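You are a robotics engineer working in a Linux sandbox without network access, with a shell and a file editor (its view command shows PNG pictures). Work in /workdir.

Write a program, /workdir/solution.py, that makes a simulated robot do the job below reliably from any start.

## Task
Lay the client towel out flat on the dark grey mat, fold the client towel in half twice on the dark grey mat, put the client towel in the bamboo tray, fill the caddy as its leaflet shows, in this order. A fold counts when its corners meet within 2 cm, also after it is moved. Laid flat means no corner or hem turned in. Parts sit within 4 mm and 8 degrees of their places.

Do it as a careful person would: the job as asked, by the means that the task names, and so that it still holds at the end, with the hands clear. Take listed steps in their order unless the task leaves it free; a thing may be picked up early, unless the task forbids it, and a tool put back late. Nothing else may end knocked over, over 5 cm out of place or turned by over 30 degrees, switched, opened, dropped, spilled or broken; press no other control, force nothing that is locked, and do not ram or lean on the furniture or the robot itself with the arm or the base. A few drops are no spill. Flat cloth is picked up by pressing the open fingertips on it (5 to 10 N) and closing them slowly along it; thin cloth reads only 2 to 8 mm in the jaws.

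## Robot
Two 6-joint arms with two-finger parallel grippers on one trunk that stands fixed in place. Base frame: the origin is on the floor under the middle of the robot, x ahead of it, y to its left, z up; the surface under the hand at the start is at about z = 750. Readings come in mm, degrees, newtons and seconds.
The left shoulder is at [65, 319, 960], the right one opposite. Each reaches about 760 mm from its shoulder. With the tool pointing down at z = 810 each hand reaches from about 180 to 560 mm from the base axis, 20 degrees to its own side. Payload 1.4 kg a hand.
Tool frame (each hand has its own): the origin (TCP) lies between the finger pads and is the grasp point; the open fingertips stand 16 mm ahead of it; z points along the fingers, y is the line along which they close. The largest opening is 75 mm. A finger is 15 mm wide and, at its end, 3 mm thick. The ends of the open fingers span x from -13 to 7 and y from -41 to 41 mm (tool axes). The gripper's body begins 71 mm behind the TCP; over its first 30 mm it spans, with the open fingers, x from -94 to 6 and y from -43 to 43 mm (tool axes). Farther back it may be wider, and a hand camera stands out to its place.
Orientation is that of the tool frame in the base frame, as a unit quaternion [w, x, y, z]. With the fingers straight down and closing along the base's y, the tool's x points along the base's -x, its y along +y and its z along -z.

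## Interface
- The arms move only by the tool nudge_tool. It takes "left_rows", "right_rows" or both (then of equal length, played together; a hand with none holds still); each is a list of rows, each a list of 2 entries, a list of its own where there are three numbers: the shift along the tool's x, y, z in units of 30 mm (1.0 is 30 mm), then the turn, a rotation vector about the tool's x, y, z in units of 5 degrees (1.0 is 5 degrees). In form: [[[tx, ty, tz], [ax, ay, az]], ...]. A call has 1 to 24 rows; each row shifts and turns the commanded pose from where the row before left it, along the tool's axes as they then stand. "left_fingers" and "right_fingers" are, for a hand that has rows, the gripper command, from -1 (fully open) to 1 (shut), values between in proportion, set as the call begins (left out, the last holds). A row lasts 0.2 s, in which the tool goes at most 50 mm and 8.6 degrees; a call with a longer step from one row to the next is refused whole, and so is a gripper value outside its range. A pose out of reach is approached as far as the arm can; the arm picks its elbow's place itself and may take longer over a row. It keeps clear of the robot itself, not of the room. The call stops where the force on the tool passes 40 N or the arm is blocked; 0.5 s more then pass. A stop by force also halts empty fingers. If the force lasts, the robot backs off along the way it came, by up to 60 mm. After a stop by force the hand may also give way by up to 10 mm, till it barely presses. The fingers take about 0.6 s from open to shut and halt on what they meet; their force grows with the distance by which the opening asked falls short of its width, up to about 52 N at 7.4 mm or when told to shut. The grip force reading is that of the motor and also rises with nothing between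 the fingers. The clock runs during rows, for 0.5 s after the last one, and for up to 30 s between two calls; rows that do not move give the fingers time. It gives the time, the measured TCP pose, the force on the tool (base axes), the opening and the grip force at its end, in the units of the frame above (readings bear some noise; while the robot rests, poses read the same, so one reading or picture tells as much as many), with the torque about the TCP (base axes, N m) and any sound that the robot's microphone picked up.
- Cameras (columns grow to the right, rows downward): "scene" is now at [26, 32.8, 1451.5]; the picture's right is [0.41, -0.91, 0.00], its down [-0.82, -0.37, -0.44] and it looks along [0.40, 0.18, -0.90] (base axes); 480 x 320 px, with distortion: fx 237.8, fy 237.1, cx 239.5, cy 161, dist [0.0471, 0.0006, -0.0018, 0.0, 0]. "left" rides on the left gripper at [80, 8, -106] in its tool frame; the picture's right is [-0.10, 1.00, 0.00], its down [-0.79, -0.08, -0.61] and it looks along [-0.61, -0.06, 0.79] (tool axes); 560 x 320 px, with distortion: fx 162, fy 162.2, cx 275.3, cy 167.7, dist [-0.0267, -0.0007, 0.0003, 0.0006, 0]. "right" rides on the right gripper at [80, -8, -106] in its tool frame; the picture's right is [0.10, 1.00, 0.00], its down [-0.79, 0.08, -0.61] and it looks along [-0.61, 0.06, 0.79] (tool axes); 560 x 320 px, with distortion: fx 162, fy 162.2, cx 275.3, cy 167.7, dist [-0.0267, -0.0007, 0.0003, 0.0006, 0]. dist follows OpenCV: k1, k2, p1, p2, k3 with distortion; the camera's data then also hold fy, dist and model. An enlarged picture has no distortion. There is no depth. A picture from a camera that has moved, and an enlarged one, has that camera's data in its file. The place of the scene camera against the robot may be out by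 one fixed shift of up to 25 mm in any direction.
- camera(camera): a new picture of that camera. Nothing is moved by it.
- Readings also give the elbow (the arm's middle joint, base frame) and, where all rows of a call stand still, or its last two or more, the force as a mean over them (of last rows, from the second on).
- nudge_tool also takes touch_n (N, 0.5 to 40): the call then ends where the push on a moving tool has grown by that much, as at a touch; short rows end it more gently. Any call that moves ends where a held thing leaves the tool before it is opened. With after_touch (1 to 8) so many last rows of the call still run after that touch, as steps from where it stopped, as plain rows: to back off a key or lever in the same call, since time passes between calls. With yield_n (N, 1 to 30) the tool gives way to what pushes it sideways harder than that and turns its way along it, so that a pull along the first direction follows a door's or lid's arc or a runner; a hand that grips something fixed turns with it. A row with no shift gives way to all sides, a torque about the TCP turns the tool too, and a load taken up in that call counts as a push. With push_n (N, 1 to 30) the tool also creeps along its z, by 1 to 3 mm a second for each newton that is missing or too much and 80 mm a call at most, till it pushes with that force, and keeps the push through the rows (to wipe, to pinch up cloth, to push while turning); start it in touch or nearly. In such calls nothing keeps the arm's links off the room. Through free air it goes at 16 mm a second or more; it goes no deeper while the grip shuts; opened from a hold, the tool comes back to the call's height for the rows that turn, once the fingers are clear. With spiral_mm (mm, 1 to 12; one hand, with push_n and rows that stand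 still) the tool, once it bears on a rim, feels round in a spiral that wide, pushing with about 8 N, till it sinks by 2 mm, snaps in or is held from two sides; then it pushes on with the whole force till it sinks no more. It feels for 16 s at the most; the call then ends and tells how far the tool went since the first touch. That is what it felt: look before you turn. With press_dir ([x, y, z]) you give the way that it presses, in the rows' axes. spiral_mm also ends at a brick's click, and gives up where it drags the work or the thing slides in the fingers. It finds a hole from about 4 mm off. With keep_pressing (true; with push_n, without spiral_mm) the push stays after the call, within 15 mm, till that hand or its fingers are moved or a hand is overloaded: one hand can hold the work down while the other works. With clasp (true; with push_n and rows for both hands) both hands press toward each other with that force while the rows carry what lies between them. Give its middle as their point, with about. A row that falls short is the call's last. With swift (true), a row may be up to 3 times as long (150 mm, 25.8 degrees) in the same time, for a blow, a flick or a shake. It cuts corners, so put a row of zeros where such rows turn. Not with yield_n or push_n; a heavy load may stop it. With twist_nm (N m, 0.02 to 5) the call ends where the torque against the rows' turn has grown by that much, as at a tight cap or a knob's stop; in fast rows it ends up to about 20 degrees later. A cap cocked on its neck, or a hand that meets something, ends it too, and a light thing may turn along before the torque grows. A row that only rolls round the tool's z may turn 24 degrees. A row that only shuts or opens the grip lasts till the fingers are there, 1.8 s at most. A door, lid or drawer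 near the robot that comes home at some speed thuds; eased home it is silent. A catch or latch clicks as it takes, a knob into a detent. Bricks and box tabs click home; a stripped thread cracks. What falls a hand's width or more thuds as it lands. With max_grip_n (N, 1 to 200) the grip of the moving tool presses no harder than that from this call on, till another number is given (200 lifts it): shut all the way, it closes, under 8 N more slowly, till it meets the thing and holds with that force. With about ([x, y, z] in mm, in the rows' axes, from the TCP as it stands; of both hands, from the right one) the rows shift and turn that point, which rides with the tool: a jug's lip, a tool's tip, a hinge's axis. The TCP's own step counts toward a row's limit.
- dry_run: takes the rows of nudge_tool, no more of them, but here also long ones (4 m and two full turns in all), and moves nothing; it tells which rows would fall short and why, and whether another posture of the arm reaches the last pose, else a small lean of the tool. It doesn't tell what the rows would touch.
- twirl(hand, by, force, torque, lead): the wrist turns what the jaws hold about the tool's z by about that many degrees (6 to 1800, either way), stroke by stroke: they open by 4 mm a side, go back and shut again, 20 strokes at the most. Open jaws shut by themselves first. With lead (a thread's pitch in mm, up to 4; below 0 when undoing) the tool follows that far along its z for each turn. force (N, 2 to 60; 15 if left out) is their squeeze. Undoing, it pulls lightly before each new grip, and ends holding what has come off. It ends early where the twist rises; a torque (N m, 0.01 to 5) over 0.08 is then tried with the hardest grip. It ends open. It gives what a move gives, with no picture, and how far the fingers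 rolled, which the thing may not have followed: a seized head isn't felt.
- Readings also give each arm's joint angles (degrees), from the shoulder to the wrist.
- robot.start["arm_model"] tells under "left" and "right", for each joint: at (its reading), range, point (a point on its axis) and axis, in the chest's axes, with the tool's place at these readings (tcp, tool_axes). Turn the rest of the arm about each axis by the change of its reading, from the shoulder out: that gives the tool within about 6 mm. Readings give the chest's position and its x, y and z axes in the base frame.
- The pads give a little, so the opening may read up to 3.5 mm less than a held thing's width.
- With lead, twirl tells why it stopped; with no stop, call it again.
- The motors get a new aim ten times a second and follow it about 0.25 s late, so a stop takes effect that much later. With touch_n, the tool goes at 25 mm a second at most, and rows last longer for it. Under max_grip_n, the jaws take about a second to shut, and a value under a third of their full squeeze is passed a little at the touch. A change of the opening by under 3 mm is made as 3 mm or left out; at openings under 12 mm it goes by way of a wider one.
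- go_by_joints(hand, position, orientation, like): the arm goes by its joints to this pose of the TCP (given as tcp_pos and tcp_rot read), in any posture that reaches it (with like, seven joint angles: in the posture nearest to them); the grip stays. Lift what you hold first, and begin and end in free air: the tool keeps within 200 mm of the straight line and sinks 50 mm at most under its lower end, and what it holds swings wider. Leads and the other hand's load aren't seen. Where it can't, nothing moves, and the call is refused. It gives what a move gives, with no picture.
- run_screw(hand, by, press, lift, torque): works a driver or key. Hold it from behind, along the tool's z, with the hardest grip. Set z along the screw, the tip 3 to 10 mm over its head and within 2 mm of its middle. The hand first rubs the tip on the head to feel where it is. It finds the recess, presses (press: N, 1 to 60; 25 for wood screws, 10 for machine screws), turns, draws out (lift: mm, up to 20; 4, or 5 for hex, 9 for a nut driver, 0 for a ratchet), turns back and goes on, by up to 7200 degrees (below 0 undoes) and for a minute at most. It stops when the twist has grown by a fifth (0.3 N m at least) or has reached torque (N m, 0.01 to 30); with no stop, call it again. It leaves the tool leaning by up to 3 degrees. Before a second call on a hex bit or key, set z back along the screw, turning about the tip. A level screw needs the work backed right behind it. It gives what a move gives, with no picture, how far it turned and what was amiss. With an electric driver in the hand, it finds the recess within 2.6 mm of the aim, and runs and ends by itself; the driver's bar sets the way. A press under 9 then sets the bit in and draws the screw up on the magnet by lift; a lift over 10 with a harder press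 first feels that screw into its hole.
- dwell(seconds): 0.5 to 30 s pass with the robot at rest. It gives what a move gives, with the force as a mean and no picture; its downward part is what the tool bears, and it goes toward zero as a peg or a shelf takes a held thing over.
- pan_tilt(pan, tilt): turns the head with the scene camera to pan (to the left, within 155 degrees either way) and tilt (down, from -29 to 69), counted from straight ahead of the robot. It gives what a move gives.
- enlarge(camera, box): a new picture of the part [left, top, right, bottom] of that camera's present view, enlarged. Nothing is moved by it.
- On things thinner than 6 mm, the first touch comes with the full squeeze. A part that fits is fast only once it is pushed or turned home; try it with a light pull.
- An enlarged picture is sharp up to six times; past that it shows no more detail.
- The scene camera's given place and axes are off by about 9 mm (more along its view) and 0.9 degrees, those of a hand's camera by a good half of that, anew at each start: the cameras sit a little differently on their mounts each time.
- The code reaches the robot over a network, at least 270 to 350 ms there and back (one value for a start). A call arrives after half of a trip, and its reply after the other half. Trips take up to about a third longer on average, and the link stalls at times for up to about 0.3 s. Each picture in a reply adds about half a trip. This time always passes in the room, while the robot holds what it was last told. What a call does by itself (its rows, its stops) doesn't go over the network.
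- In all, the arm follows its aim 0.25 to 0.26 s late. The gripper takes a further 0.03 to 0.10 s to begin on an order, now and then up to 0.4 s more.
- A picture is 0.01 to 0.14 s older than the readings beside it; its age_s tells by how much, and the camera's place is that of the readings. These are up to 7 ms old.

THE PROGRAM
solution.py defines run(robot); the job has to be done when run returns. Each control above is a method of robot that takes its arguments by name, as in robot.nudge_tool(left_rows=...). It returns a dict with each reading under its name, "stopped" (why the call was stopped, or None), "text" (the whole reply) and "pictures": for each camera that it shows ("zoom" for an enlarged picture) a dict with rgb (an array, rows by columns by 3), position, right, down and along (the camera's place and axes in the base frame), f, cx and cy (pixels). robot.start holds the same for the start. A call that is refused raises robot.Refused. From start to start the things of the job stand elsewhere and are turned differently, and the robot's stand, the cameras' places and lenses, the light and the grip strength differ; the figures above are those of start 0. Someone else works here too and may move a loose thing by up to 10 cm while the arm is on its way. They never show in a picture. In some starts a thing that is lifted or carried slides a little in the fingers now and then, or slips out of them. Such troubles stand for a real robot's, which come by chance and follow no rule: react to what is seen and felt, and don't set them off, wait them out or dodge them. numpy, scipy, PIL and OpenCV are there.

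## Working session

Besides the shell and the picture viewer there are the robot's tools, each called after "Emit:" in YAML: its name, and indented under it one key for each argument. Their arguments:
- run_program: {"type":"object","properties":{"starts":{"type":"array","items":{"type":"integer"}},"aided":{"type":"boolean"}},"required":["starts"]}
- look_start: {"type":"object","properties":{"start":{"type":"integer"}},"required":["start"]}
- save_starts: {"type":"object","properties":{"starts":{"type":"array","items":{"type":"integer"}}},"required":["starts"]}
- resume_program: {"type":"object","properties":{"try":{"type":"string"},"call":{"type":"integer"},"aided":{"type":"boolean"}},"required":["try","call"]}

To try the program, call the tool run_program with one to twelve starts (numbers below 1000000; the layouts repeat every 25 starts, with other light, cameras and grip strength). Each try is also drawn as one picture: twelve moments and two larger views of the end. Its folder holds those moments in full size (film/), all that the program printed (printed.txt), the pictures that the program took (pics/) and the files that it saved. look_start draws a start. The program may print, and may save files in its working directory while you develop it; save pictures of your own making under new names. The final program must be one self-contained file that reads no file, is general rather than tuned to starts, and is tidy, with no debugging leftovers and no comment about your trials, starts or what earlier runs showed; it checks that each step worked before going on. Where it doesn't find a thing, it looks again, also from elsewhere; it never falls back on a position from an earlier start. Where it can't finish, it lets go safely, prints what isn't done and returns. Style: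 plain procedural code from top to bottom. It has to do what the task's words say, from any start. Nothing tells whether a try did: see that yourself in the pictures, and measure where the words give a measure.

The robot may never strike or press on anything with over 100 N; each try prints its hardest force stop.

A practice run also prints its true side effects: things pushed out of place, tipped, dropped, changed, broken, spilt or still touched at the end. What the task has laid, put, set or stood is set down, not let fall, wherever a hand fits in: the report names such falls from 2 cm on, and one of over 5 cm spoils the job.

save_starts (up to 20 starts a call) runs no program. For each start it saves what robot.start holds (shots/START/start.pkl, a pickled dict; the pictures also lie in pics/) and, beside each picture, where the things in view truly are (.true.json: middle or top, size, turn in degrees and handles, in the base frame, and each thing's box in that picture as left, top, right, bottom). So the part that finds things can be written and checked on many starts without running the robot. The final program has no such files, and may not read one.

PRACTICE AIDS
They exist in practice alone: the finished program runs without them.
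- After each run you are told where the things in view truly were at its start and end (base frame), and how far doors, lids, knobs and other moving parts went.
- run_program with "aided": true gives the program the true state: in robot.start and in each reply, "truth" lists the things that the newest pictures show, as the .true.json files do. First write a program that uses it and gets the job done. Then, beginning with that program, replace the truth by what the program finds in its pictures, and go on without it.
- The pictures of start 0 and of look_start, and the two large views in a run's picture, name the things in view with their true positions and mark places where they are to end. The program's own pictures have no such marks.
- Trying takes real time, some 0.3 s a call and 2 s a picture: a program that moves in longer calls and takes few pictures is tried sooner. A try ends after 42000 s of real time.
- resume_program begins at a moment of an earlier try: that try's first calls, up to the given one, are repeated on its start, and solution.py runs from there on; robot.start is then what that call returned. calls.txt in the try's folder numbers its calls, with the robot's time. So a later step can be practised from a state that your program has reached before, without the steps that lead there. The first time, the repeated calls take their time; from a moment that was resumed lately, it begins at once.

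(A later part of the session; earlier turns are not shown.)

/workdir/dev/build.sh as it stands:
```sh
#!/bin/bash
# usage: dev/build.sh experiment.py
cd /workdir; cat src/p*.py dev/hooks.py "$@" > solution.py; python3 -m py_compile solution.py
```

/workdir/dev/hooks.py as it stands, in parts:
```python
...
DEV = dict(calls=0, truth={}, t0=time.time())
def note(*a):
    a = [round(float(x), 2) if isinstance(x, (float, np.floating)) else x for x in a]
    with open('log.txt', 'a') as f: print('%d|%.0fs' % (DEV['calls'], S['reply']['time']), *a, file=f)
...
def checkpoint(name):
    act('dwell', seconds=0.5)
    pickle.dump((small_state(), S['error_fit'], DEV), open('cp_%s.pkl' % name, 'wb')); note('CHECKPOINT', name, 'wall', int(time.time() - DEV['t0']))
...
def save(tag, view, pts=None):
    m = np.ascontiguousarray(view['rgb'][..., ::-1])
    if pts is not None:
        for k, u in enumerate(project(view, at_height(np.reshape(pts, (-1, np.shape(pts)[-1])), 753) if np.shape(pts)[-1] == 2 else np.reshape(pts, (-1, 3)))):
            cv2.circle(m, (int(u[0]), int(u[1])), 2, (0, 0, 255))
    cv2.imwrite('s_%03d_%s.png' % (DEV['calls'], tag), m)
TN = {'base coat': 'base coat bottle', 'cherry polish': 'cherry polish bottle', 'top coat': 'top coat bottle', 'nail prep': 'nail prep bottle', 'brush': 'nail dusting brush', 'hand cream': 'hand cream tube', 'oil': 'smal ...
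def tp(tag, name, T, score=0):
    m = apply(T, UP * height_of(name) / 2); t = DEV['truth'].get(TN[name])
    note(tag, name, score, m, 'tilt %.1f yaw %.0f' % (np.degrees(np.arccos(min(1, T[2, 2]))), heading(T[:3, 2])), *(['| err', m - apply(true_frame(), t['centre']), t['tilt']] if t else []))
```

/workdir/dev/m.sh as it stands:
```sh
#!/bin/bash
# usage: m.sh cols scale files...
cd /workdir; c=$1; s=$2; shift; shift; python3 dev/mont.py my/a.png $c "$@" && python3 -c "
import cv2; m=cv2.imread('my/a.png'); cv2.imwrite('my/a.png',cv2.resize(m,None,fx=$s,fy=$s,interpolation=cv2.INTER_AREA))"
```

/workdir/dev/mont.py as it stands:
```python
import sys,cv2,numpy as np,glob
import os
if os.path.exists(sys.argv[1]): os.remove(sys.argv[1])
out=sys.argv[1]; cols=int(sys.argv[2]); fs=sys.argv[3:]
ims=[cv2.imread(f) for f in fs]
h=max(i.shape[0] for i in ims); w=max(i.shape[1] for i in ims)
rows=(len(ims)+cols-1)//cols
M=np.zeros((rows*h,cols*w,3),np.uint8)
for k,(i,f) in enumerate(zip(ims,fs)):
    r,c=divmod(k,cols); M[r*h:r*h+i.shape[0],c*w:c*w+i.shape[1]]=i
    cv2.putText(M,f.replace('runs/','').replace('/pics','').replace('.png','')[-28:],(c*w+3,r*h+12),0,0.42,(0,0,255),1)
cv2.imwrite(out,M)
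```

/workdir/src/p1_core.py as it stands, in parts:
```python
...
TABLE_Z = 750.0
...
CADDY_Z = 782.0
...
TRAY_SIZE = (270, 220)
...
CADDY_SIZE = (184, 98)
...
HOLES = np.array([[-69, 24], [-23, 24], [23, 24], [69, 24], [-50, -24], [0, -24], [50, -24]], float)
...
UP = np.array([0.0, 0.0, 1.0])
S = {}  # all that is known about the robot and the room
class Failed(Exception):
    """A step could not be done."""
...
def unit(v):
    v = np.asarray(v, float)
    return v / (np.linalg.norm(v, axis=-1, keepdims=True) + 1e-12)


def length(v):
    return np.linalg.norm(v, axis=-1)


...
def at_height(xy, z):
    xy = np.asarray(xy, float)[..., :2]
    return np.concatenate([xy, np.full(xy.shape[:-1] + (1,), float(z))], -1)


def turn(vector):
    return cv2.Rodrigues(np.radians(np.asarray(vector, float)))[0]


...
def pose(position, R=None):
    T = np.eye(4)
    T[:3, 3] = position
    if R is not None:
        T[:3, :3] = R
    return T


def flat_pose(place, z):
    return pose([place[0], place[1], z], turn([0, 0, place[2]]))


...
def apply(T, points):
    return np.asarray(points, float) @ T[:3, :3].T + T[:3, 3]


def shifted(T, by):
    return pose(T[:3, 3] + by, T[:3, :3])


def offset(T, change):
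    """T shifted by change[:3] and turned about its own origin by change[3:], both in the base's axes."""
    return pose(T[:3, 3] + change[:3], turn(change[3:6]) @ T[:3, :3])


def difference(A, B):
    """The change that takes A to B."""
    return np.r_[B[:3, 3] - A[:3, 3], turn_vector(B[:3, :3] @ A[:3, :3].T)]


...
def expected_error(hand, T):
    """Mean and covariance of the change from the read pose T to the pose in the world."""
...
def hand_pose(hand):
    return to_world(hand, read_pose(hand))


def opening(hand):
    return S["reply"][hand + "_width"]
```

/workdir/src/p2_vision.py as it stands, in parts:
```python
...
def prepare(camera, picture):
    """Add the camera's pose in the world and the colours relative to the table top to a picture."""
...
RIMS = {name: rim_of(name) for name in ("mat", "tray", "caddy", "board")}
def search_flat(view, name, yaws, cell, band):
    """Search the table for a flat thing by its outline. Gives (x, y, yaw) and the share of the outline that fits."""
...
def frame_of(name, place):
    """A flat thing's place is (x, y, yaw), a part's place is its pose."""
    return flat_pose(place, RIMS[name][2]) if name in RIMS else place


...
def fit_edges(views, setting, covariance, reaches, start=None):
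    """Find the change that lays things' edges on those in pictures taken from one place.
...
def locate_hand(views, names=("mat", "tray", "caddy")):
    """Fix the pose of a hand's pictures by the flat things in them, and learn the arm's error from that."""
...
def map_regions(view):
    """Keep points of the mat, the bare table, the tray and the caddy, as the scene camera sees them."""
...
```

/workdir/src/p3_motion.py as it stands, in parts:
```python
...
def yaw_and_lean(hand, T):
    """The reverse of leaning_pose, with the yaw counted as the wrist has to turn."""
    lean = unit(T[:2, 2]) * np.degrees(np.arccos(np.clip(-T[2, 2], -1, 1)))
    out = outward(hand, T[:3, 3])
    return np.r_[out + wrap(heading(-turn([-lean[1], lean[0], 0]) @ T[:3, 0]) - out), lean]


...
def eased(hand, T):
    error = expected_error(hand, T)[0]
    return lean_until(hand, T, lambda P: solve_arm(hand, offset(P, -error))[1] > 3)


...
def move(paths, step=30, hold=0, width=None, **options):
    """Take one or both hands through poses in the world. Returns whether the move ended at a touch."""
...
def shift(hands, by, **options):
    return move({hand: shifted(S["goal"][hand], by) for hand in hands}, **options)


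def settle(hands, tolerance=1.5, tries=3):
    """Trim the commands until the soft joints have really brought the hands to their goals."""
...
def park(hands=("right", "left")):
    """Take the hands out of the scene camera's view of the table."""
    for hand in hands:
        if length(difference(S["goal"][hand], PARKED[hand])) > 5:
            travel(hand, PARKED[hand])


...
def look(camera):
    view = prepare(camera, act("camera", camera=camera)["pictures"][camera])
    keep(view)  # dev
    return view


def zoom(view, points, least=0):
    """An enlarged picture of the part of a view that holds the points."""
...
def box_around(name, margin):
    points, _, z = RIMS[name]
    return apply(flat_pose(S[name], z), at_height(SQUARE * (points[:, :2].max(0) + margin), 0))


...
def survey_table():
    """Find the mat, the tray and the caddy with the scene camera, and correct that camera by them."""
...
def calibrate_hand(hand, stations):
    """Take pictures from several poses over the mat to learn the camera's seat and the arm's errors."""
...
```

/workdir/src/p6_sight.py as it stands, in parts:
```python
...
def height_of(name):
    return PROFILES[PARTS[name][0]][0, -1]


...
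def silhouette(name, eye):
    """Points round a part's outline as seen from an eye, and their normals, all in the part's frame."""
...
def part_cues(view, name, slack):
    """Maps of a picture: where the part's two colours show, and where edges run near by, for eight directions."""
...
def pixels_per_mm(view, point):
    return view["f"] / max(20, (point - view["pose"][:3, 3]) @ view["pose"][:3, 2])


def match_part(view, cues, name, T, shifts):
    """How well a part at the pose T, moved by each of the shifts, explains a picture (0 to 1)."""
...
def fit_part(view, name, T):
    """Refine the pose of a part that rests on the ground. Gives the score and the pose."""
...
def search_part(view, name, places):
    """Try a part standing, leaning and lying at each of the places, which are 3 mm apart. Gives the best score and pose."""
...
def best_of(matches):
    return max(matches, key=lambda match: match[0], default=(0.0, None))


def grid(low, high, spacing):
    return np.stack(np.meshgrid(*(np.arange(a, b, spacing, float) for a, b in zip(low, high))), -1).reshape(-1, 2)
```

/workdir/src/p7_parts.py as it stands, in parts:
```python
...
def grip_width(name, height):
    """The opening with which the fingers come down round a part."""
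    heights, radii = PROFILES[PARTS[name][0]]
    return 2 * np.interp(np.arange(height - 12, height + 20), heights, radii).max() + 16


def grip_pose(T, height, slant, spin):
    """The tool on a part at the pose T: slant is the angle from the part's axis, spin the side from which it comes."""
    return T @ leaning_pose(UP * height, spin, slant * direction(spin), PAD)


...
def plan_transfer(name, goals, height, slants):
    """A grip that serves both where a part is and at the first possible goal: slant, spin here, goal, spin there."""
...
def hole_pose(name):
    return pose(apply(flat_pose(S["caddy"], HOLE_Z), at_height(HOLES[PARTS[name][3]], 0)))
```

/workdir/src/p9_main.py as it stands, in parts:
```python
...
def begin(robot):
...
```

```bash
cd /workdir && cat > dev/ed.py <<'E'
"""usage: python3 dev/ed.py <<'E'  @@ file / old / == / new ...   (old may hold a line '...' to span)"""
import sys,glob
txt=sys.stdin.read()
for blk in ('\n'+txt).split('\n@@ ')[1:]:
    f,rest=blk.split('\n',1); f=f.strip()
    p=f if '/' in f else glob.glob('/workdir/src/%s*'%f)[0]
    old,new=(rest+'\n').split('\n==\n',1); new=new.rstrip('\n'); s=open(p).read()
    if old=='END': s=s.rstrip('\n')+'\n'+new+'\n'
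    elif '\n...\n' in old:
        a,b=old.split('\n...\n')
        if s.count(a)!=1: print('FAIL',s.count(a),f,a[:60]); continue
        i=s.index(a); j=len(s.rstrip('\n')) if b=='END' else s.index(b,i+len(a))+len(b); s=s[:i]+new+s[j:]
    else:
        if s.count(old)!=1: print('FAIL',s.count(old),f,old[:60]); continue
        s=s.replace(old+'\n','') if not new and old+'\n' in s and (s.index(old)==0 or s[s.index(old)-1]=='\n') else s.replace(old,new)
    open(p,'w').write(s)
E
python3 dev/ed.py <<'E'
@@ p6
Gives the best score and pose.
==
Gives scores and poses.
@@ p6
    return best_of([fit_part(view, name, T) for score, T in found[:4] if score > max(0.2, 0.7 * found[0][0])])
==
    return [fit_part(view, name, T) for score, T in found[:5] if score > max(0.2, 0.75 * found[0][0])]
@@ p6
END
==


def part_points(name, T, margin=0.0):
    points, normals = (values[::6, ::5].reshape(-1, 3) for values in SURFACES[PARTS[name][0]])
    return apply(T, points + margin * normals)


def find_parts(names):
    """Search the table to the left for parts with the scene camera; doubtful matches get a closer look."""
    park()
    view, y = look("scene"), S["mat"][1]
    areas = [grid((x, y + left), (x + 225, y + left + 250), 3) for x in (170, 385) for left in (-130, 110, 350)]
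    tiles = [zoom(view, [at_height(places, z) for z in (TABLE_Z - 30, TABLE_Z + 110)]) for places in areas]
    for name in sorted(names, key=lambda name: name == "base coat"):
        S["parts"].pop(name, None)
        matches = [(score, T) for tile, places in zip(tiles, areas) for score, T in search_part(tile, name, places)
                   if clearance(part_points(name, T), obstacles(["towel"])) > -5]
        matches.sort(key=lambda match: -match[0])
        matches = [match for match in matches[:6] if match[0] > 0.75 * matches[0][0]]
        note("   rough", name, [(round(s, 2), T[:2, 3].round()) for s, T in matches])  # dev
        if any(length(T[:3, 3] - matches[0][1][:3, 3]) > 5 for _, T in matches):
            matches = [fit_part(zoom(view, part_points(name, T)), name, T) for _, T in matches]
            note("   close", [round(s, 2) for s, T in matches])  # dev
        score, T = best_of(matches)
        if score > 0.33:
            S["parts"][name] = T
            tp("found", name, T, score)  # dev


def sight_part(name, T):
    """Look for a part near the pose T with the left hand's camera."""
    view = look("left")
    locate_hand([view])
    view = zoom(view, part_points(name, T, 22))
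    middle = apply(T, UP * height_of(name) / 2)[:2]
    score, T = best_of([fit_part(view, name, T)] + search_part(view, name, grid(middle - 24, middle + 25, 3)))
    tp("sighted", name, T, score); save_part("sight", view, name, T)  # dev
    return T if score > 0.36 else None
@@ p4
def obstacles
...
END
==
def obstacles(but=()):
    """All that a hand must not touch, apart from the table: boxes (pose, half sizes), cylinders (pose, radius and half height)."""
    solids = [("stand", pose([0, 0, 800]), [168, 420, 93]),
              ("caddy", flat_pose(S["caddy"], CADDY_Z - 16), [CADDY_SIZE[0] / 2, CADDY_SIZE[1] / 2, 16])]
    for side in np.array([[1, 0], [-1, 0], [0, 1], [0, -1]]):
        middle = at_height(side * TRAY_SIZE / 2 - 3 * side, 0)
        solids.append(("tray", flat_pose(S["tray"], TABLE_Z + 10) @ pose(middle), [*np.where(side, 3, np.divide(TRAY_SIZE, 2)), 10]))
    for name, T in S["parts"].items():
        heights, radii = PROFILES[PARTS[name][0]]
        for low, high, radius in ((0, heights[4], radii[:4].max()), (heights[4], heights[-1], radii[4:].max())):
            solids.append((name, T @ pose(UP * (low + high) / 2), [radius, (high - low) / 2]))
    if S["heap"] is not None:
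        middle, size, angle = cv2.minAreaRect(S["heap"].astype(np.float32))
        solids.append(("towel", flat_pose([*middle, angle], TABLE_Z), [size[0] / 2 - 10, size[1] / 2 - 10, 60]))
    return [(T, half) for name, T, half in solids if name not in but]


def clearance(points, solids):
    """The least distance of the points from the solids, negative inside."""
    least = np.inf
    for T, half in solids:
        local = (points - T[:3, 3]) @ T[:3, :3]
        gap = abs(local if len(half) == 3 else np.stack([length(local[..., :2]), local[..., 2]], -1)) - half
        least = np.minimum(least, (length(np.maximum(gap, 0)) + np.minimum(gap.max(-1), 0)).min(-1))
    return least
@@ p3
def travel(hand, T, width=None):
==
def travel(hand, T, width=None, z=TRAVEL_Z):
@@ p3
    if start[2, 3] < TRAVEL_Z - 1:
        move({hand: raised(hand, start)})
==
    if start[2, 3] < z - 1:
        move({hand: raised(hand, start, z)})
@@ p3
S["goal"][hand], raised(hand, T)
==
S["goal"][hand], raised(hand, T, z)
@@ p3
def raised(hand, T):
    return eased(hand, shifted(T, UP * max(0, TRAVEL_Z - T[2, 3])))
==
def raised(hand, T, z):
    return eased(hand, shifted(T, UP * max(0, z - T[2, 3])))
@@ p3
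TRAVEL_Z = 900.0
==
@@ p3
            map_regions(prepare("scene", view))
==
            view = prepare("scene", view)
            S["board"] = search_flat(view, "board", range(-40, 41, 2), 3, 6)[0]
            map_regions(view)
@@ p1
MAT_SIZE =
==
TRAVEL_Z = 900.0
CARRY_Z = 935.0
MAT_SIZE =
@@ p9
error_fit={})
==
error_fit={}, parts={}, heap=None)
@@ p7
END
==


def measure_held(name, view, held):
    """Where a part really sits in the fingers, from a picture of the left hand's camera. Gives a score and that pose."""
    tool = hand_pose("left")
    view = zoom(view, part_points(name, tool @ held, 10))
    scale = pixels_per_mm(view, apply(tool @ held, UP * 20))

    def setting(change):
        pads = pose(UP * PAD)
        return view["pose"], {name: tool @ offset(pads, change) @ np.linalg.inv(pads) @ held}

    cues, shifts = part_cues(view, name, 1.5 * scale), np.insert(grid((-6, -6), (7, 7), 2), 1, 0, 1)
    tries = []
    for swing in range(-30, 31, 3):
        scores = match_part(view, cues, name, setting(np.array([0, 0, 0, 0, swing, 0]))[1][name], shifts @ tool[:3, :3].T)
        scores *= 1 - abs(swing) / 200 - length(shifts) / 40
        tries.append((scores.max(), np.r_[shifts[np.argmax(scores)], 0, swing, 0]))
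    reaches = [max(3, round(mm * scale)) for mm in (3, 2, 1.2, 0.8)]
    change = fit_edges([view], setting, np.diag([1.5, 1.5, 1.5, 2, 5, 1]) ** 2, reaches, best_of(tries)[1])[0]
    T = setting(change)[1][name]
    score = match_part(view, part_cues(view, name, 0.6 * scale), name, T, np.zeros((1, 3)))[0]
    note("   held", best_of(tries)[1], change, "w", opening("left")); tp("   held", name, T, score); save_part("held", view, name, T)  # dev
    return score, np.linalg.inv(tool) @ T


def sight_caddy(view):
    """Correct the caddy's place by a picture of the left hand. Gives what takes the world's places to the hand's."""
    view = zoom(view, box_around("caddy", 8))
    covariance = np.diag([0, 0, 0, 0, 0, 0, 3.0, 3, 2]) ** 2
    covariance[:6, :6] = expected_error("left", view["reading"])[1]
    tool = hand_pose("left")

    def setting(change):
        return offset(tool, change) @ S["mount"]["left"], {"caddy": S["caddy"] + change[6:]}

    change, _, counts = fit_edges([view], setting, covariance, (14, 9, 6, 4, 3))
    note("   caddy", change, counts)  # dev
    if counts["caddy"] < 45:
        raise Failed("the caddy is not where it was")
    S["caddy"] = S["caddy"] + change[6:]
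    save("caddy", dict(view, pose=setting(change)[0]), apply(frame_of("caddy", S["caddy"]), RIMS["caddy"][0][::3]))  # dev
    return tool @ np.linalg.inv(offset(tool, change))


def aligned(G, held, goal):
    """The tool pose nearest to G that puts a held part on its goal."""
    axis = (G @ held)[:3, 2]
    R = turn(unit(np.cross(axis, goal[:3, 2])) * np.degrees(np.arccos(min(1, axis @ goal[:3, 2])))) @ G[:3, :3]
    return pose(goal[:3, 3] - R @ held[:3, 3], R)


def take_part(name, G, height):
    """Close the fingers on a part and lift it. Gives its pose in the tool's frame."""
    move({"left": shifted(G, 35 * UP)}, width=grip_width(name, height), hold=1)
    settle(["left"], 2)
    move({"left": G}, step=8, hold=1)
    settle(["left"], 1.2)
    held = np.linalg.inv(hand_pose("left")) @ S["parts"].pop(name)
    shift(["left"], 0, hold=6, width=0, max_grip_n=20)
    note("grip", name, yaw_and_lean("left", G), difference(G, hand_pose("left")), "w", opening("left"))  # dev
    shift(["left"], 45 * UP, step=12, hold=1)
    held[1, 3] -= apply(held, UP * height)[1]
    return held
@@ dev/hooks.py
END
==
def save_part(tag, view, name, T):
    save(tag, view, apply(T, silhouette(name, apply(np.linalg.inv(T), view["pose"][:3, 3]))[0][::8]))
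E
cat > dev/c1.py <<'E'

def truth_off(name):
    t = DEV['truth']; c = t['manicure caddy']
    return np.array(t[TN[name]]['centre']) - apply(flat_pose(c['centre'][:2] + [S['caddy'][2]], 0), at_height(HOLES[PARTS[name][3]], 0)) - UP * height_of(name) / 2, t[TN[name]]['tilt'], c['centre']

def insert(name):
    h = GRIP_HEIGHTS[PARTS[name][0]][0]
    plan = plan_transfer(name, [hole_pose(name)], h, [20, 25, 15, 30, 10, 35, 40, 0, 45])
    note('plan', name, plan and (plan[0], plan[1], plan[3]))
    if not plan: return
    slant, spin, goal, spin2 = plan
    travel('left', raised('left', grip_pose(S['parts'][name], h, slant, spin), 880), width=75); shift(['left'], 0, hold=1)
    T = sight_part(name, S['parts'][name]); S['parts'][name] = T
    slant, spin, goal, spin2 = plan_transfer(name, [hole_pose(name)], h, [slant])
    held = take_part(name, grip_pose(T, h, slant, spin), h)
    sc, held = measure_held(name, look('left'), held)
    G = grip_pose(goal, h, slant, spin2)
    travel('left', raised('left', G, 915), z=CARRY_Z); shift(['left'], 0, hold=1)
    v = look('left'); locate_hand([v]); fix = sight_caddy(v); sc, held = measure_held(name, v, held)
    move({'left': shifted(aligned(G, held, fix @ hole_pose(name)), 26 * UP)}, step=15, hold=1); settle(['left'], 1)
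    v = look('left'); fix = sight_caddy(v); sc, held = measure_held(name, v, held)
    P = aligned(G, held, fix @ hole_pose(name))
    def miss(tag): note(tag, (hand_pose('left') @ held)[:3, 3] - (fix @ hole_pose(name))[:3, 3], 'F', S['reply']['left_ft_force'], truth_off(name))
    miss('hover')
    for z in (23, 21, 20, 19):
        S['trim']['left'][:3] += 0.8 * ((S['goal']['left'] @ held)[:3, 3] - (hand_pose('left') @ held)[:3, 3])
        move({'left': shifted(P, z * UP)}, step=3, hold=1); miss('z%d' % z)
    move({'left': shifted(P, -6 * UP)}, step=3, touch_n=8); miss('down')
    v = look('left'); fix = sight_caddy(v); sc, held = measure_held(name, v, held); miss('seen')
    shift(['left'], 0, hold=2, width=opening('left') + 14); shift(['left'], 40 * UP, step=10)
    look('left'); note('RESULT', name, truth_off(name))

def run(robot):
    begin(robot)
    try:
        survey_table(); find_parts(PARTS)
        y = S["mat"][1]
        calibrate_hand("left", [(300, y + 50, 920, 0, 0), (380, y + 300, 930, 35, 0), (480, y, 900, 0, 15),
                                (380, y + 80, 900, -70, 0), (380, y - 80, 900, 60, 0)])
        checkpoint('cal')
        for n in PARTS:
            if S['parts'][n][2, 2] > .9: insert(n)
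    except Exception:
        note(traceback.format_exc()[-600:])
E
dev/build.sh dev/c1.py
```

```text
(no output)
```

Emit:
run_program:
  starts: [15,5,9]
  aided: true

```text
start 15: the program ran to its end; ended at 469 s after 302 calls; force stops 0; side effects: none; picture: runs/016_start15/film.png
truly, at the start (base frame, mm): client towel middle [313.0, 223.0, 778.0], its own corners [[240.0, 147.0, 753.0], [326.0, 251.0, 753.0], [430.0, 317.0, 753.0], [229.0, 158.0, 783.0]], 19% lying open; dark grey mat top [380.0, 250.0, 750.0], turned -90.0 degrees; bamboo tray top [392.0, -67.0, 754.0], turned -117.0 degrees; manicure caddy middle [459.0, 583.0, 770.0], turned -81.0 degrees; base coat bottle middle [212.0, 706.0, 797.0], turned -126.0 degrees; cherry polish bottle middle [353.0, 546.0, 797.0], turned -92.0 degrees; top coat bottle middle [297.0, 691.0, 797.0], turned 91.0 degrees; nail prep bottle middle [357.0, 678.0, 797.0], turned -92.0 degrees; small oil bottle middle [204.0, 549.0, 797.0], turned 54.0 degrees; hand cream tube middle [293.0, 624.0, 800.0], turned -178.0 degrees; nail dusting brush middle [355.0, 612.0, 796.0], turned -92.0 degrees; bamboo tray middle [392.0, -67.0, 760.0], turned -117.0 degrees; caddy board middle [365.0, 611.0, 754.0], turned -92.0 degrees
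truly, at the end (base frame, mm): client towel middle [313.0, 223.0, 778.0], its own corners [[240.0, 147.0, 753.0], [326.0, 251.0, 753.0], [430.0, 317.0, 753.0], [229.0, 158.0, 783.0]], 19% lying open; dark grey mat top [380.0, 250.0, 750.0], turned -90.0 degrees; bamboo tray top [392.0, -67.0, 754.0], turned -117.0 degrees; manicure caddy middle [460.0, 583.0, 770.0], turned -81.0 degrees; base coat bottle middle [473.0, 655.0, 803.0], turned -142.0 degrees; cherry polish bottle middle [480.0, 610.0, 803.0], turned -103.0 degrees; top coat bottle middle [467.0, 565.0, 796.0], turned 115.0 degrees; nail prep bottle middle [494.0, 519.0, 803.0], turned -122.0 degrees; small oil bottle middle [427.0, 629.0, 803.0], turned 59.0 degrees; hand cream tube middle [289.0, 683.0, 772.0], turned -30.0 degrees; nail dusting brush middle [443.0, 530.0, 802.0], turned -89.0 degrees; caddy board middle [365.0, 611.0, 754.0], turned -92.0 degrees; caddy leaflet middle [718.0, 545.0, 883.0], turned -83.0 degrees; bamboo tray middle [392.0, -67.0, 760.0], turned -117.0 degrees

start 5: the program ran to its end; ended at 257 s after 157 calls; force stops 0; side effects: mc top is still touched; picture: runs/016_start5/film.png
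truly, at the start (base frame, mm): client towel middle [281.0, 161.0, 780.0], its own corners [[181.0, 144.0, 753.0], [311.0, 174.0, 753.0], [417.0, 168.0, 753.0], [174.0, 161.0, 792.0]], 18% lying open; dark grey mat top [380.0, 250.0, 750.0], turned -90.0 degrees; bamboo tray top [340.0, -19.0, 754.0], turned -80.0 degrees; manicure caddy middle [464.0, 684.0, 770.0], turned 7.0 degrees; base coat bottle middle [264.0, 700.0, 797.0], turned -6.0 degrees; cherry polish bottle middle [479.0, 529.0, 797.0], turned -80.0 degrees; top coat bottle middle [207.0, 574.0, 797.0], turned -41.0 degrees; nail prep bottle middle [428.0, 533.0, 797.0], turned -52.0 degrees; small oil bottle middle [353.0, 568.0, 797.0], turned -30.0 degrees; hand cream tube middle [200.0, 675.0, 800.0], turned 124.0 degrees; nail dusting brush middle [263.0, 515.0, 796.0], turned -93.0 degrees; bamboo tray middle [340.0, -19.0, 760.0], turned -80.0 degrees; caddy board middle [338.0, 603.0, 754.0], turned -94.0 degrees
truly, at the end (base frame, mm): client towel middle [281.0, 161.0, 780.0], its own corners [[181.0, 144.0, 753.0], [311.0, 174.0, 753.0], [417.0, 168.0, 753.0], [174.0, 161.0, 792.0]], 18% lying open; dark grey mat top [380.0, 250.0, 750.0], turned -90.0 degrees; bamboo tray top [340.0, -19.0, 754.0], turned -80.0 degrees; manicure caddy middle [465.0, 686.0, 771.0], turned 7.0 degrees; base coat bottle middle [394.0, 706.0, 802.0], turned -26.0 degrees; cherry polish bottle middle [424.0, 691.0, 799.0], turned -37.0 degrees; top coat bottle middle [488.0, 718.0, 818.0], turned -41.0 degrees; nail prep bottle middle [428.0, 533.0, 797.0], turned -52.0 degrees; small oil bottle middle [353.0, 568.0, 797.0], turned -30.0 degrees; hand cream tube middle [200.0, 675.0, 800.0], turned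 124.0 degrees; nail dusting brush middle [263.0, 515.0, 796.0], turned -93.0 degrees; caddy board middle [338.0, 603.0, 754.0], turned -94.0 degrees; caddy leaflet middle [732.0, 526.0, 883.0], turned -91.0 degrees; bamboo tray middle [340.0, -19.0, 760.0], turned -80.0 degrees

start 9: the program ran to its end; ended at 430 s after 300 calls; force stops 0; side effects: none; picture: runs/016_start9/film.png
truly, at the start (base frame, mm): client towel middle [300.0, 162.0, 778.0], its own corners [[223.0, 94.0, 753.0], [318.0, 191.0, 753.0], [424.0, 236.0, 753.0], [208.0, 112.0, 773.0]], 18% lying open; dark grey mat top [380.0, 150.0, 750.0], turned -90.0 degrees; bamboo tray top [333.0, -106.0, 754.0], turned -94.0 degrees; manicure caddy middle [488.0, 493.0, 770.0], turned -94.0 degrees; base coat bottle middle [348.0, 523.0, 797.0], turned 9.0 degrees; cherry polish bottle middle [383.0, 418.0, 797.0], turned -44.0 degrees; top coat bottle middle [337.0, 591.0, 797.0], turned 151.0 degrees; nail prep bottle middle [389.0, 588.0, 797.0], turned 160.0 degrees; small oil bottle middle [270.0, 578.0, 797.0], turned 111.0 degrees; hand cream tube middle [313.0, 426.0, 800.0], turned 48.0 degrees; nail dusting brush middle [241.0, 522.0, 796.0], turned 92.0 degrees; bamboo tray middle [333.0, -106.0, 760.0], turned -94.0 degrees; caddy board middle [388.0, 501.0, 754.0], turned -94.0 degrees
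truly, at the end (base frame, mm): client towel middle [300.0, 162.0, 778.0], its own corners [[223.0, 94.0, 753.0], [318.0, 191.0, 753.0], [424.0, 236.0, 753.0], [208.0, 112.0, 773.0]], 18% lying open; dark grey mat top [380.0, 150.0, 750.0], turned -90.0 degrees; bamboo tray top [333.0, -106.0, 754.0], turned -94.0 degrees; manicure caddy middle [487.0, 493.0, 770.0], turned -94.0 degrees; base coat bottle middle [581.0, 552.0, 764.0], turned 2.0 degrees; cherry polish bottle middle [555.0, 550.0, 776.0], turned -3.0 degrees; top coat bottle middle [568.0, 434.0, 764.0], turned 177.0 degrees; nail prep bottle middle [527.0, 472.0, 792.0], turned -102.0 degrees; small oil bottle middle [490.0, 557.0, 798.0], turned 102.0 degrees; hand cream tube middle [498.0, 523.0, 796.0], turned -55.0 degrees; nail dusting brush middle [482.0, 445.0, 796.0], turned 84.0 degrees; caddy board middle [388.0, 501.0, 754.0], turned -94.0 degrees; caddy leaflet middle [688.0, 544.0, 883.0], turned -93.0 degrees; bamboo tray middle [333.0, -106.0, 760.0], turned -94.0 degrees
```

```bash
cd /workdir && sed 's/array//g' runs/016_start15/log.txt | grep -v "locate\|mount" | head -82 | cut -c1-170
```

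```text
6|11s survey [375. 224.  -1.] [387. -94. -27.] [457.5 552.5 -84. ] [52.9 87.8 55.8]
9|11s scene [ 0.6 -3.6 -1.6  0.5  0.2 -0.1  1.7  3.5  1.9 -5.4  1.1 -1.3] {'mat': 181, 'caddy': 418, 'tray': 118}
16|11s    rough cherry polish [(0.78, ([356., 526.])), (0.78, ([356., 526.])), (0.59, ([347., 511.]))]
19|11s    close [0.68, 0.69, 0.55]
19|11s found cherry polish 0.69 [355.9 525.4 789. ] tilt 0.0 yaw 0 | err [ 2.7  5.  -8. ] 0
19|11s    rough top coat [(0.61, ([302., 674.])), (0.47, ([298., 660.]))]
21|11s    close [0.65, 0.46]
21|11s found top coat 0.65 [302.4 674.1 789. ] tilt 0.0 yaw 180 | err [ 2.7  7.7 -8. ] 0
21|11s    rough nail prep [(0.8, ([362., 659.])), (0.6, ([355., 646.]))]
23|11s    close [0.79, 0.56]
23|11s found nail prep 0.79 [362.3 658.8 789. ] tilt 0.0 yaw 0 | err [ 2.8  6.5 -8. ] 0
23|11s    rough brush [(0.79, ([359., 592.])), (0.79, ([359., 592.])), (0.63, ([351., 580.]))]
26|11s    close [0.77, 0.76, 0.58]
26|11s found brush 0.77 [359.6 592.4 788. ] tilt 0.0 yaw -180 | err [ 3.2  6.1 -8. ] 0
26|11s    rough hand cream [(0.67, ([297., 606.])), (0.55, ([336., 685.])), (0.52, ([289., 590.]))]
29|11s    close [0.68, 0.57, 0.55]
29|11s found hand cream 0.68 [297.1 606.  792.5] tilt 0.0 yaw -0 | err [ 2.6  6.5 -7.5] 0
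29|11s    rough oil [(0.67, ([205., 532.]))]
29|11s found oil 0.67 [205.4 531.8 789. ] tilt 0.0 yaw 180 | err [ 1.1  5.8 -8. ] 0
29|11s    rough base coat [(0.69, ([216., 691.]))]
29|11s found base coat 0.69 [216.1 690.9 789. ] tilt 0.0 yaw 0 | err [ 1.1  8.  -8. ] 0
51|112s CHECKPOINT cal wall 151
51|112s plan base coat (25, 70, 40)
55|119s sighted base coat 0.78 [216.2 688.4 789. ] tilt 0.0 yaw -0 | err [ 1.3  5.5 -8. ] 0
60|133s grip base coat [70.   8.6 23.5] [ 0.1  2.3 -0.1  0.5 -0.2 -0.2] w 12.5
63|135s    held [6. 0. 2. 0. 0. 0.] [ 0.6 -0.4 -0.6 -0.7  7.8  0.1] w 12.5
63|135s    held base coat 0.19 [215.9 687.  829.8] tilt 7.6 yaw 66 | err [ 3.1 13.1 -7.2] 4
68|142s    caddy [ 0.1 -0.  -0.3 -0.   0.1  0.   0.3  1.  -0. ] {'caddy': 170}
69|142s    held [  6.   0.   0.   0. -12.   0.] [-0.1 -0.3 -0.3 -0.5  0.1  0.1] w 12.5
69|142s    held base coat 0.15 [465.8 618.6 889.9] tilt 8.7 yaw 33 | err [ 9.   8.  -9.1] 4
75|149s    caddy [ 0.6  0.2 -1.1 -0.2  0.1 -0.  -0.4  0.1 -0. ] {'caddy': 174}
76|149s    held [  6.   0.  -2.   0. -12.   0.] [-0.4  0.7 -0.7  0.5  0.6 -0.1] w 12.5
76|149s    held base coat 0.13 [475.3 630.5 831.6] tilt 0.6 yaw 157 | err [ 8.4  9.  -5.4] 12
76|149s hover [ 2.5  1.6 27.5] F [-1.6, -0.7, -3.4] (([ -8.4,  -5.6, 798. ]), 12, [459.0, 583.0, 770.0])
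77|153s z23 [-1.2 -3.3 21.9] F [4.5, 4.5, -0.7] (([-13.4,  -9.6, 792. ]), 12, [459.0, 583.0, 770.0])
78|154s z21 [ 0.5  0.4 24.1] F [-2.9, -1.3, -0.3] (([-11.4,  -6.6, 795. ]), 13, [459.0, 583.0, 770.0])
79|156s z20 [ 1.   1.4 23.7] F [-0.3, -0.8, 1.1] (([-10.4,  -5.6, 795. ]), 13, [459.0, 583.0, 770.0])
80|157s z19 [ 0.5  0.1 19.1] F [-0.5, 0.5, 2.6] (([-11.4,  -6.6, 790. ]), 13, [459.0, 583.0, 770.0])
81|160s down [ 3.8  2.8 -2.2] F [-0.2, -0.5, 1.5] (([ -7.4,  -4.6, 769. ]), 16, [459.0, 583.0, 770.0])
83|160s    caddy [ 0.7  0.4  0.3 -0.1  0.  -0.  -0.7 -0.5  0. ] {'caddy': 175}
84|160s    held [2. 0. 2. 0. 3. 0.] [ 0.5 -0.2 -0.1  0.2  4.  -0. ] w 12.5
84|160s    held base coat 0.11 [474.7 629.6 801.8] tilt 2.2 yaw 51 | err [ 6.7  7.1 -6.2] 16
84|160s seen [ 1.7  0.4 -0.9] F [-0.2, -0.5, 1.5] (([ -7.4,  -4.6, 769. ]), 16, [459.0, 583.0, 770.0])
87|166s RESULT base coat (([ -0.4,   0.4, 764. ]), 0, [459.0, 583.0, 770.0])
87|166s plan cherry polish (20, 40, 30)
92|172s sighted cherry polish 0.78 [355.4 523.4 789. ] tilt 0.0 yaw 0 | err [ 2.2  3.  -8. ] 0
96|183s grip cherry polish [40.  15.3 12.9] [ 2.2  2.1  0.6  1.1 -0.5  0.1] w 16.8
99|185s    held [-2.  0. -2.  0.  9.  0.] [ 0.7 -0.6 -0.1 -0.8  3.7  0.1] w 16.8
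99|185s    held cherry polish 0.49 [354.9 522.7 827.8] tilt 3.4 yaw 22 | err [ 4.8  5.2 -7.2] 1
104|191s    caddy [ 0.   0.  -0.3  0.   0.1  0.   1.5 -0.2  0. ] {'caddy': 157}
105|191s    held [-2.  0.  0.  0.  0.  0.] [-0.4 -1.2 -1.1 -0.1  1.  -0. ] w 16.8
105|191s    held cherry polish 0.47 [472.3 580.  889.7] tilt 4.9 yaw 22 | err [ 5.1  1.6 -6.3] 2
109|196s    caddy [ 0.5  0.  -1.4  0.1  0.1  0.  -1.5  0.3  0.2] {'caddy': 156}
110|196s    held [ 2.  0.  2.  0. -3.  0.] [ 0.2  0.4 -0.5 -1.1  2.9  0.2] w 16.6
110|196s    held cherry polish 0.42 [479.5 581.8 829.5] tilt 2.9 yaw 15 | err [ 2.3  2.5 -1.5] 3
110|196s hover [-1.  -1.4 25.2] F [4.4, 4.3, -1.4] (([ -3.5,  -2.1, 792. ]), 3, [459.0, 583.0, 770.0])
111|200s z23 [-1.7  0.1 21.8] F [5.1, 3.7, -0.7] (([ -6.5,  -2.1, 788. ]), 6, [459.0, 583.0, 770.0])
112|202s z21 [ 0.6  0.7 22.4] F [1.3, 0.4, -0.8] (([ -5.5,  -0.1, 789. ]), 6, [459.0, 583.0, 770.0])
113|203s z20 [ 0.7  0.5 21.1] F [2.3, 3.2, 0.0] (([ -5.5,  -0.1, 788. ]), 6, [459.0, 583.0, 770.0])
114|204s z19 [ 1.   0.5 20.6] F [2.5, 1.7, -0.6] (([ -4.5,  -0.1, 788. ]), 6, [459.0, 583.0, 770.0])
115|207s down [ 1.6  1.5 -1.5] F [0.1, -0.6, 1.3] (([ -3.5,  -0.1, 767. ]), 7, [459.0, 583.0, 770.0])
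117|207s    caddy [ 0.3  0.2  0.6  0.   0.1  0.  -0.7 -0.3 -0.1] {'caddy': 179}
118|207s    held [ 2.  0.  0.  0. -6.  0.] [ 0.1  0.4 -0.4  0.6  0.9 -0.1] w 16.6
118|207s    held cherry polish 0.4 [479.  583.8 803.2] tilt 0.6 yaw 116 | err [ 1.8  2.5 -2.8] 7
118|207s seen [1.1 1.1 0.8] F [0.1, -0.6, 1.3] (([ -3.6,  -0.1, 767. ]), 7, [459.0, 583.0, 770.0])
121|213s RESULT cherry polish (([ -0.6,   1.9, 764. ]), 0, [459.0, 583.0, 770.0])
121|213s plan top coat (20, 240, 30)
126|219s sighted top coat 0.81 [302.8 673.8 789. ] tilt 0.0 yaw 180 | err [ 3.1  7.4 -8. ] 0
130|231s grip top coat [60.  10.  17.3] [ 1.3  3.1 -0.7  0.9 -0.2  0.2] w 14.4
133|233s    held [ 6.  0. -2.  0.  0.  0.] [ 0.5 -0.1 -0.8  0.2  9.2 -0. ] w 14.4
133|233s    held top coat 0.26 [300.6 672.3 829.1] tilt 9.3 yaw 60 | err [ 2.   7.9 -5.9] 1
138|240s    caddy [ 0.  -0.1 -0.2 -0.   0.   0.   0.5  1.4  0.2] {'caddy': 154}
139|240s    held [ 2.  0. -2.  0. -3.  0.] [-0.5 -0.2 -0.6 -0.3  0.7  0. ] w 12.7
139|240s    held top coat 0.18 [479.1 531.9 893. ] tilt 10.6 yaw 30 | err [ 5.9  6.6 -7. ] 1
143|245s    caddy [ 0.6  0.2 -0.8 -0.   0.  -0.  -1.3 -0.1  0.1] {'caddy': 153}
144|245s    held [4. 0. 4. 0. 6. 0.] [ 2.4 -1.2  0.1 -2.8  9.5  0.5] w 12.7
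144|245s    held top coat 0.35 [481.3 535.1 827.5] tilt 9.8 yaw 16 | err [ 1.9  3.9 -5.5] 12
144|245s hover [-8.5 -5.  24.4] F [0.0, 0.0, -1.5] (([ -7. ,  -4.7, 794. ]), 12, [459.0, 583.0, 770.0])
145|249s z23 [-0.9  0.4 21.3] F [4.5, 3.5, -1.1] (([ -8. ,  -1.7, 789. ]), 21, [459.0, 583.0, 770.0])
146|250s z21 [ 0.6  0.5 21.7] F [2.5, 1.5, -1.1] (([ -7. ,  -1.7, 790. ]), 21, [459.0, 583.0, 770.0])
147|251s z20 [ 0.6  0.  20.5] F [3.8, 2.1, -0.1] (([ -7. ,  -1.7, 789. ]), 22, [459.0, 583.0, 770.0])
148|252s z19 [ 0.   0.5 19.9] F [2.8, 2.0, -0.2] (([ -7. ,  -1.7, 788. ]), 22, [459.0, 583.0, 770.0])
```

```bash
cd /workdir && dev/m.sh 6 0.56 $(ls runs/016_start15/s_*_{held,caddy}.png | sort | sed -n '1,6p;13,18p;31,36p') $(ls runs/016_start9/s_*_{held,caddy}.png | sort | sed -n '1,12p') $(ls runs/016_start5/s_*_{held,caddy}.png | sort | sed -n '7,12p')
```

```text
(no output)
```

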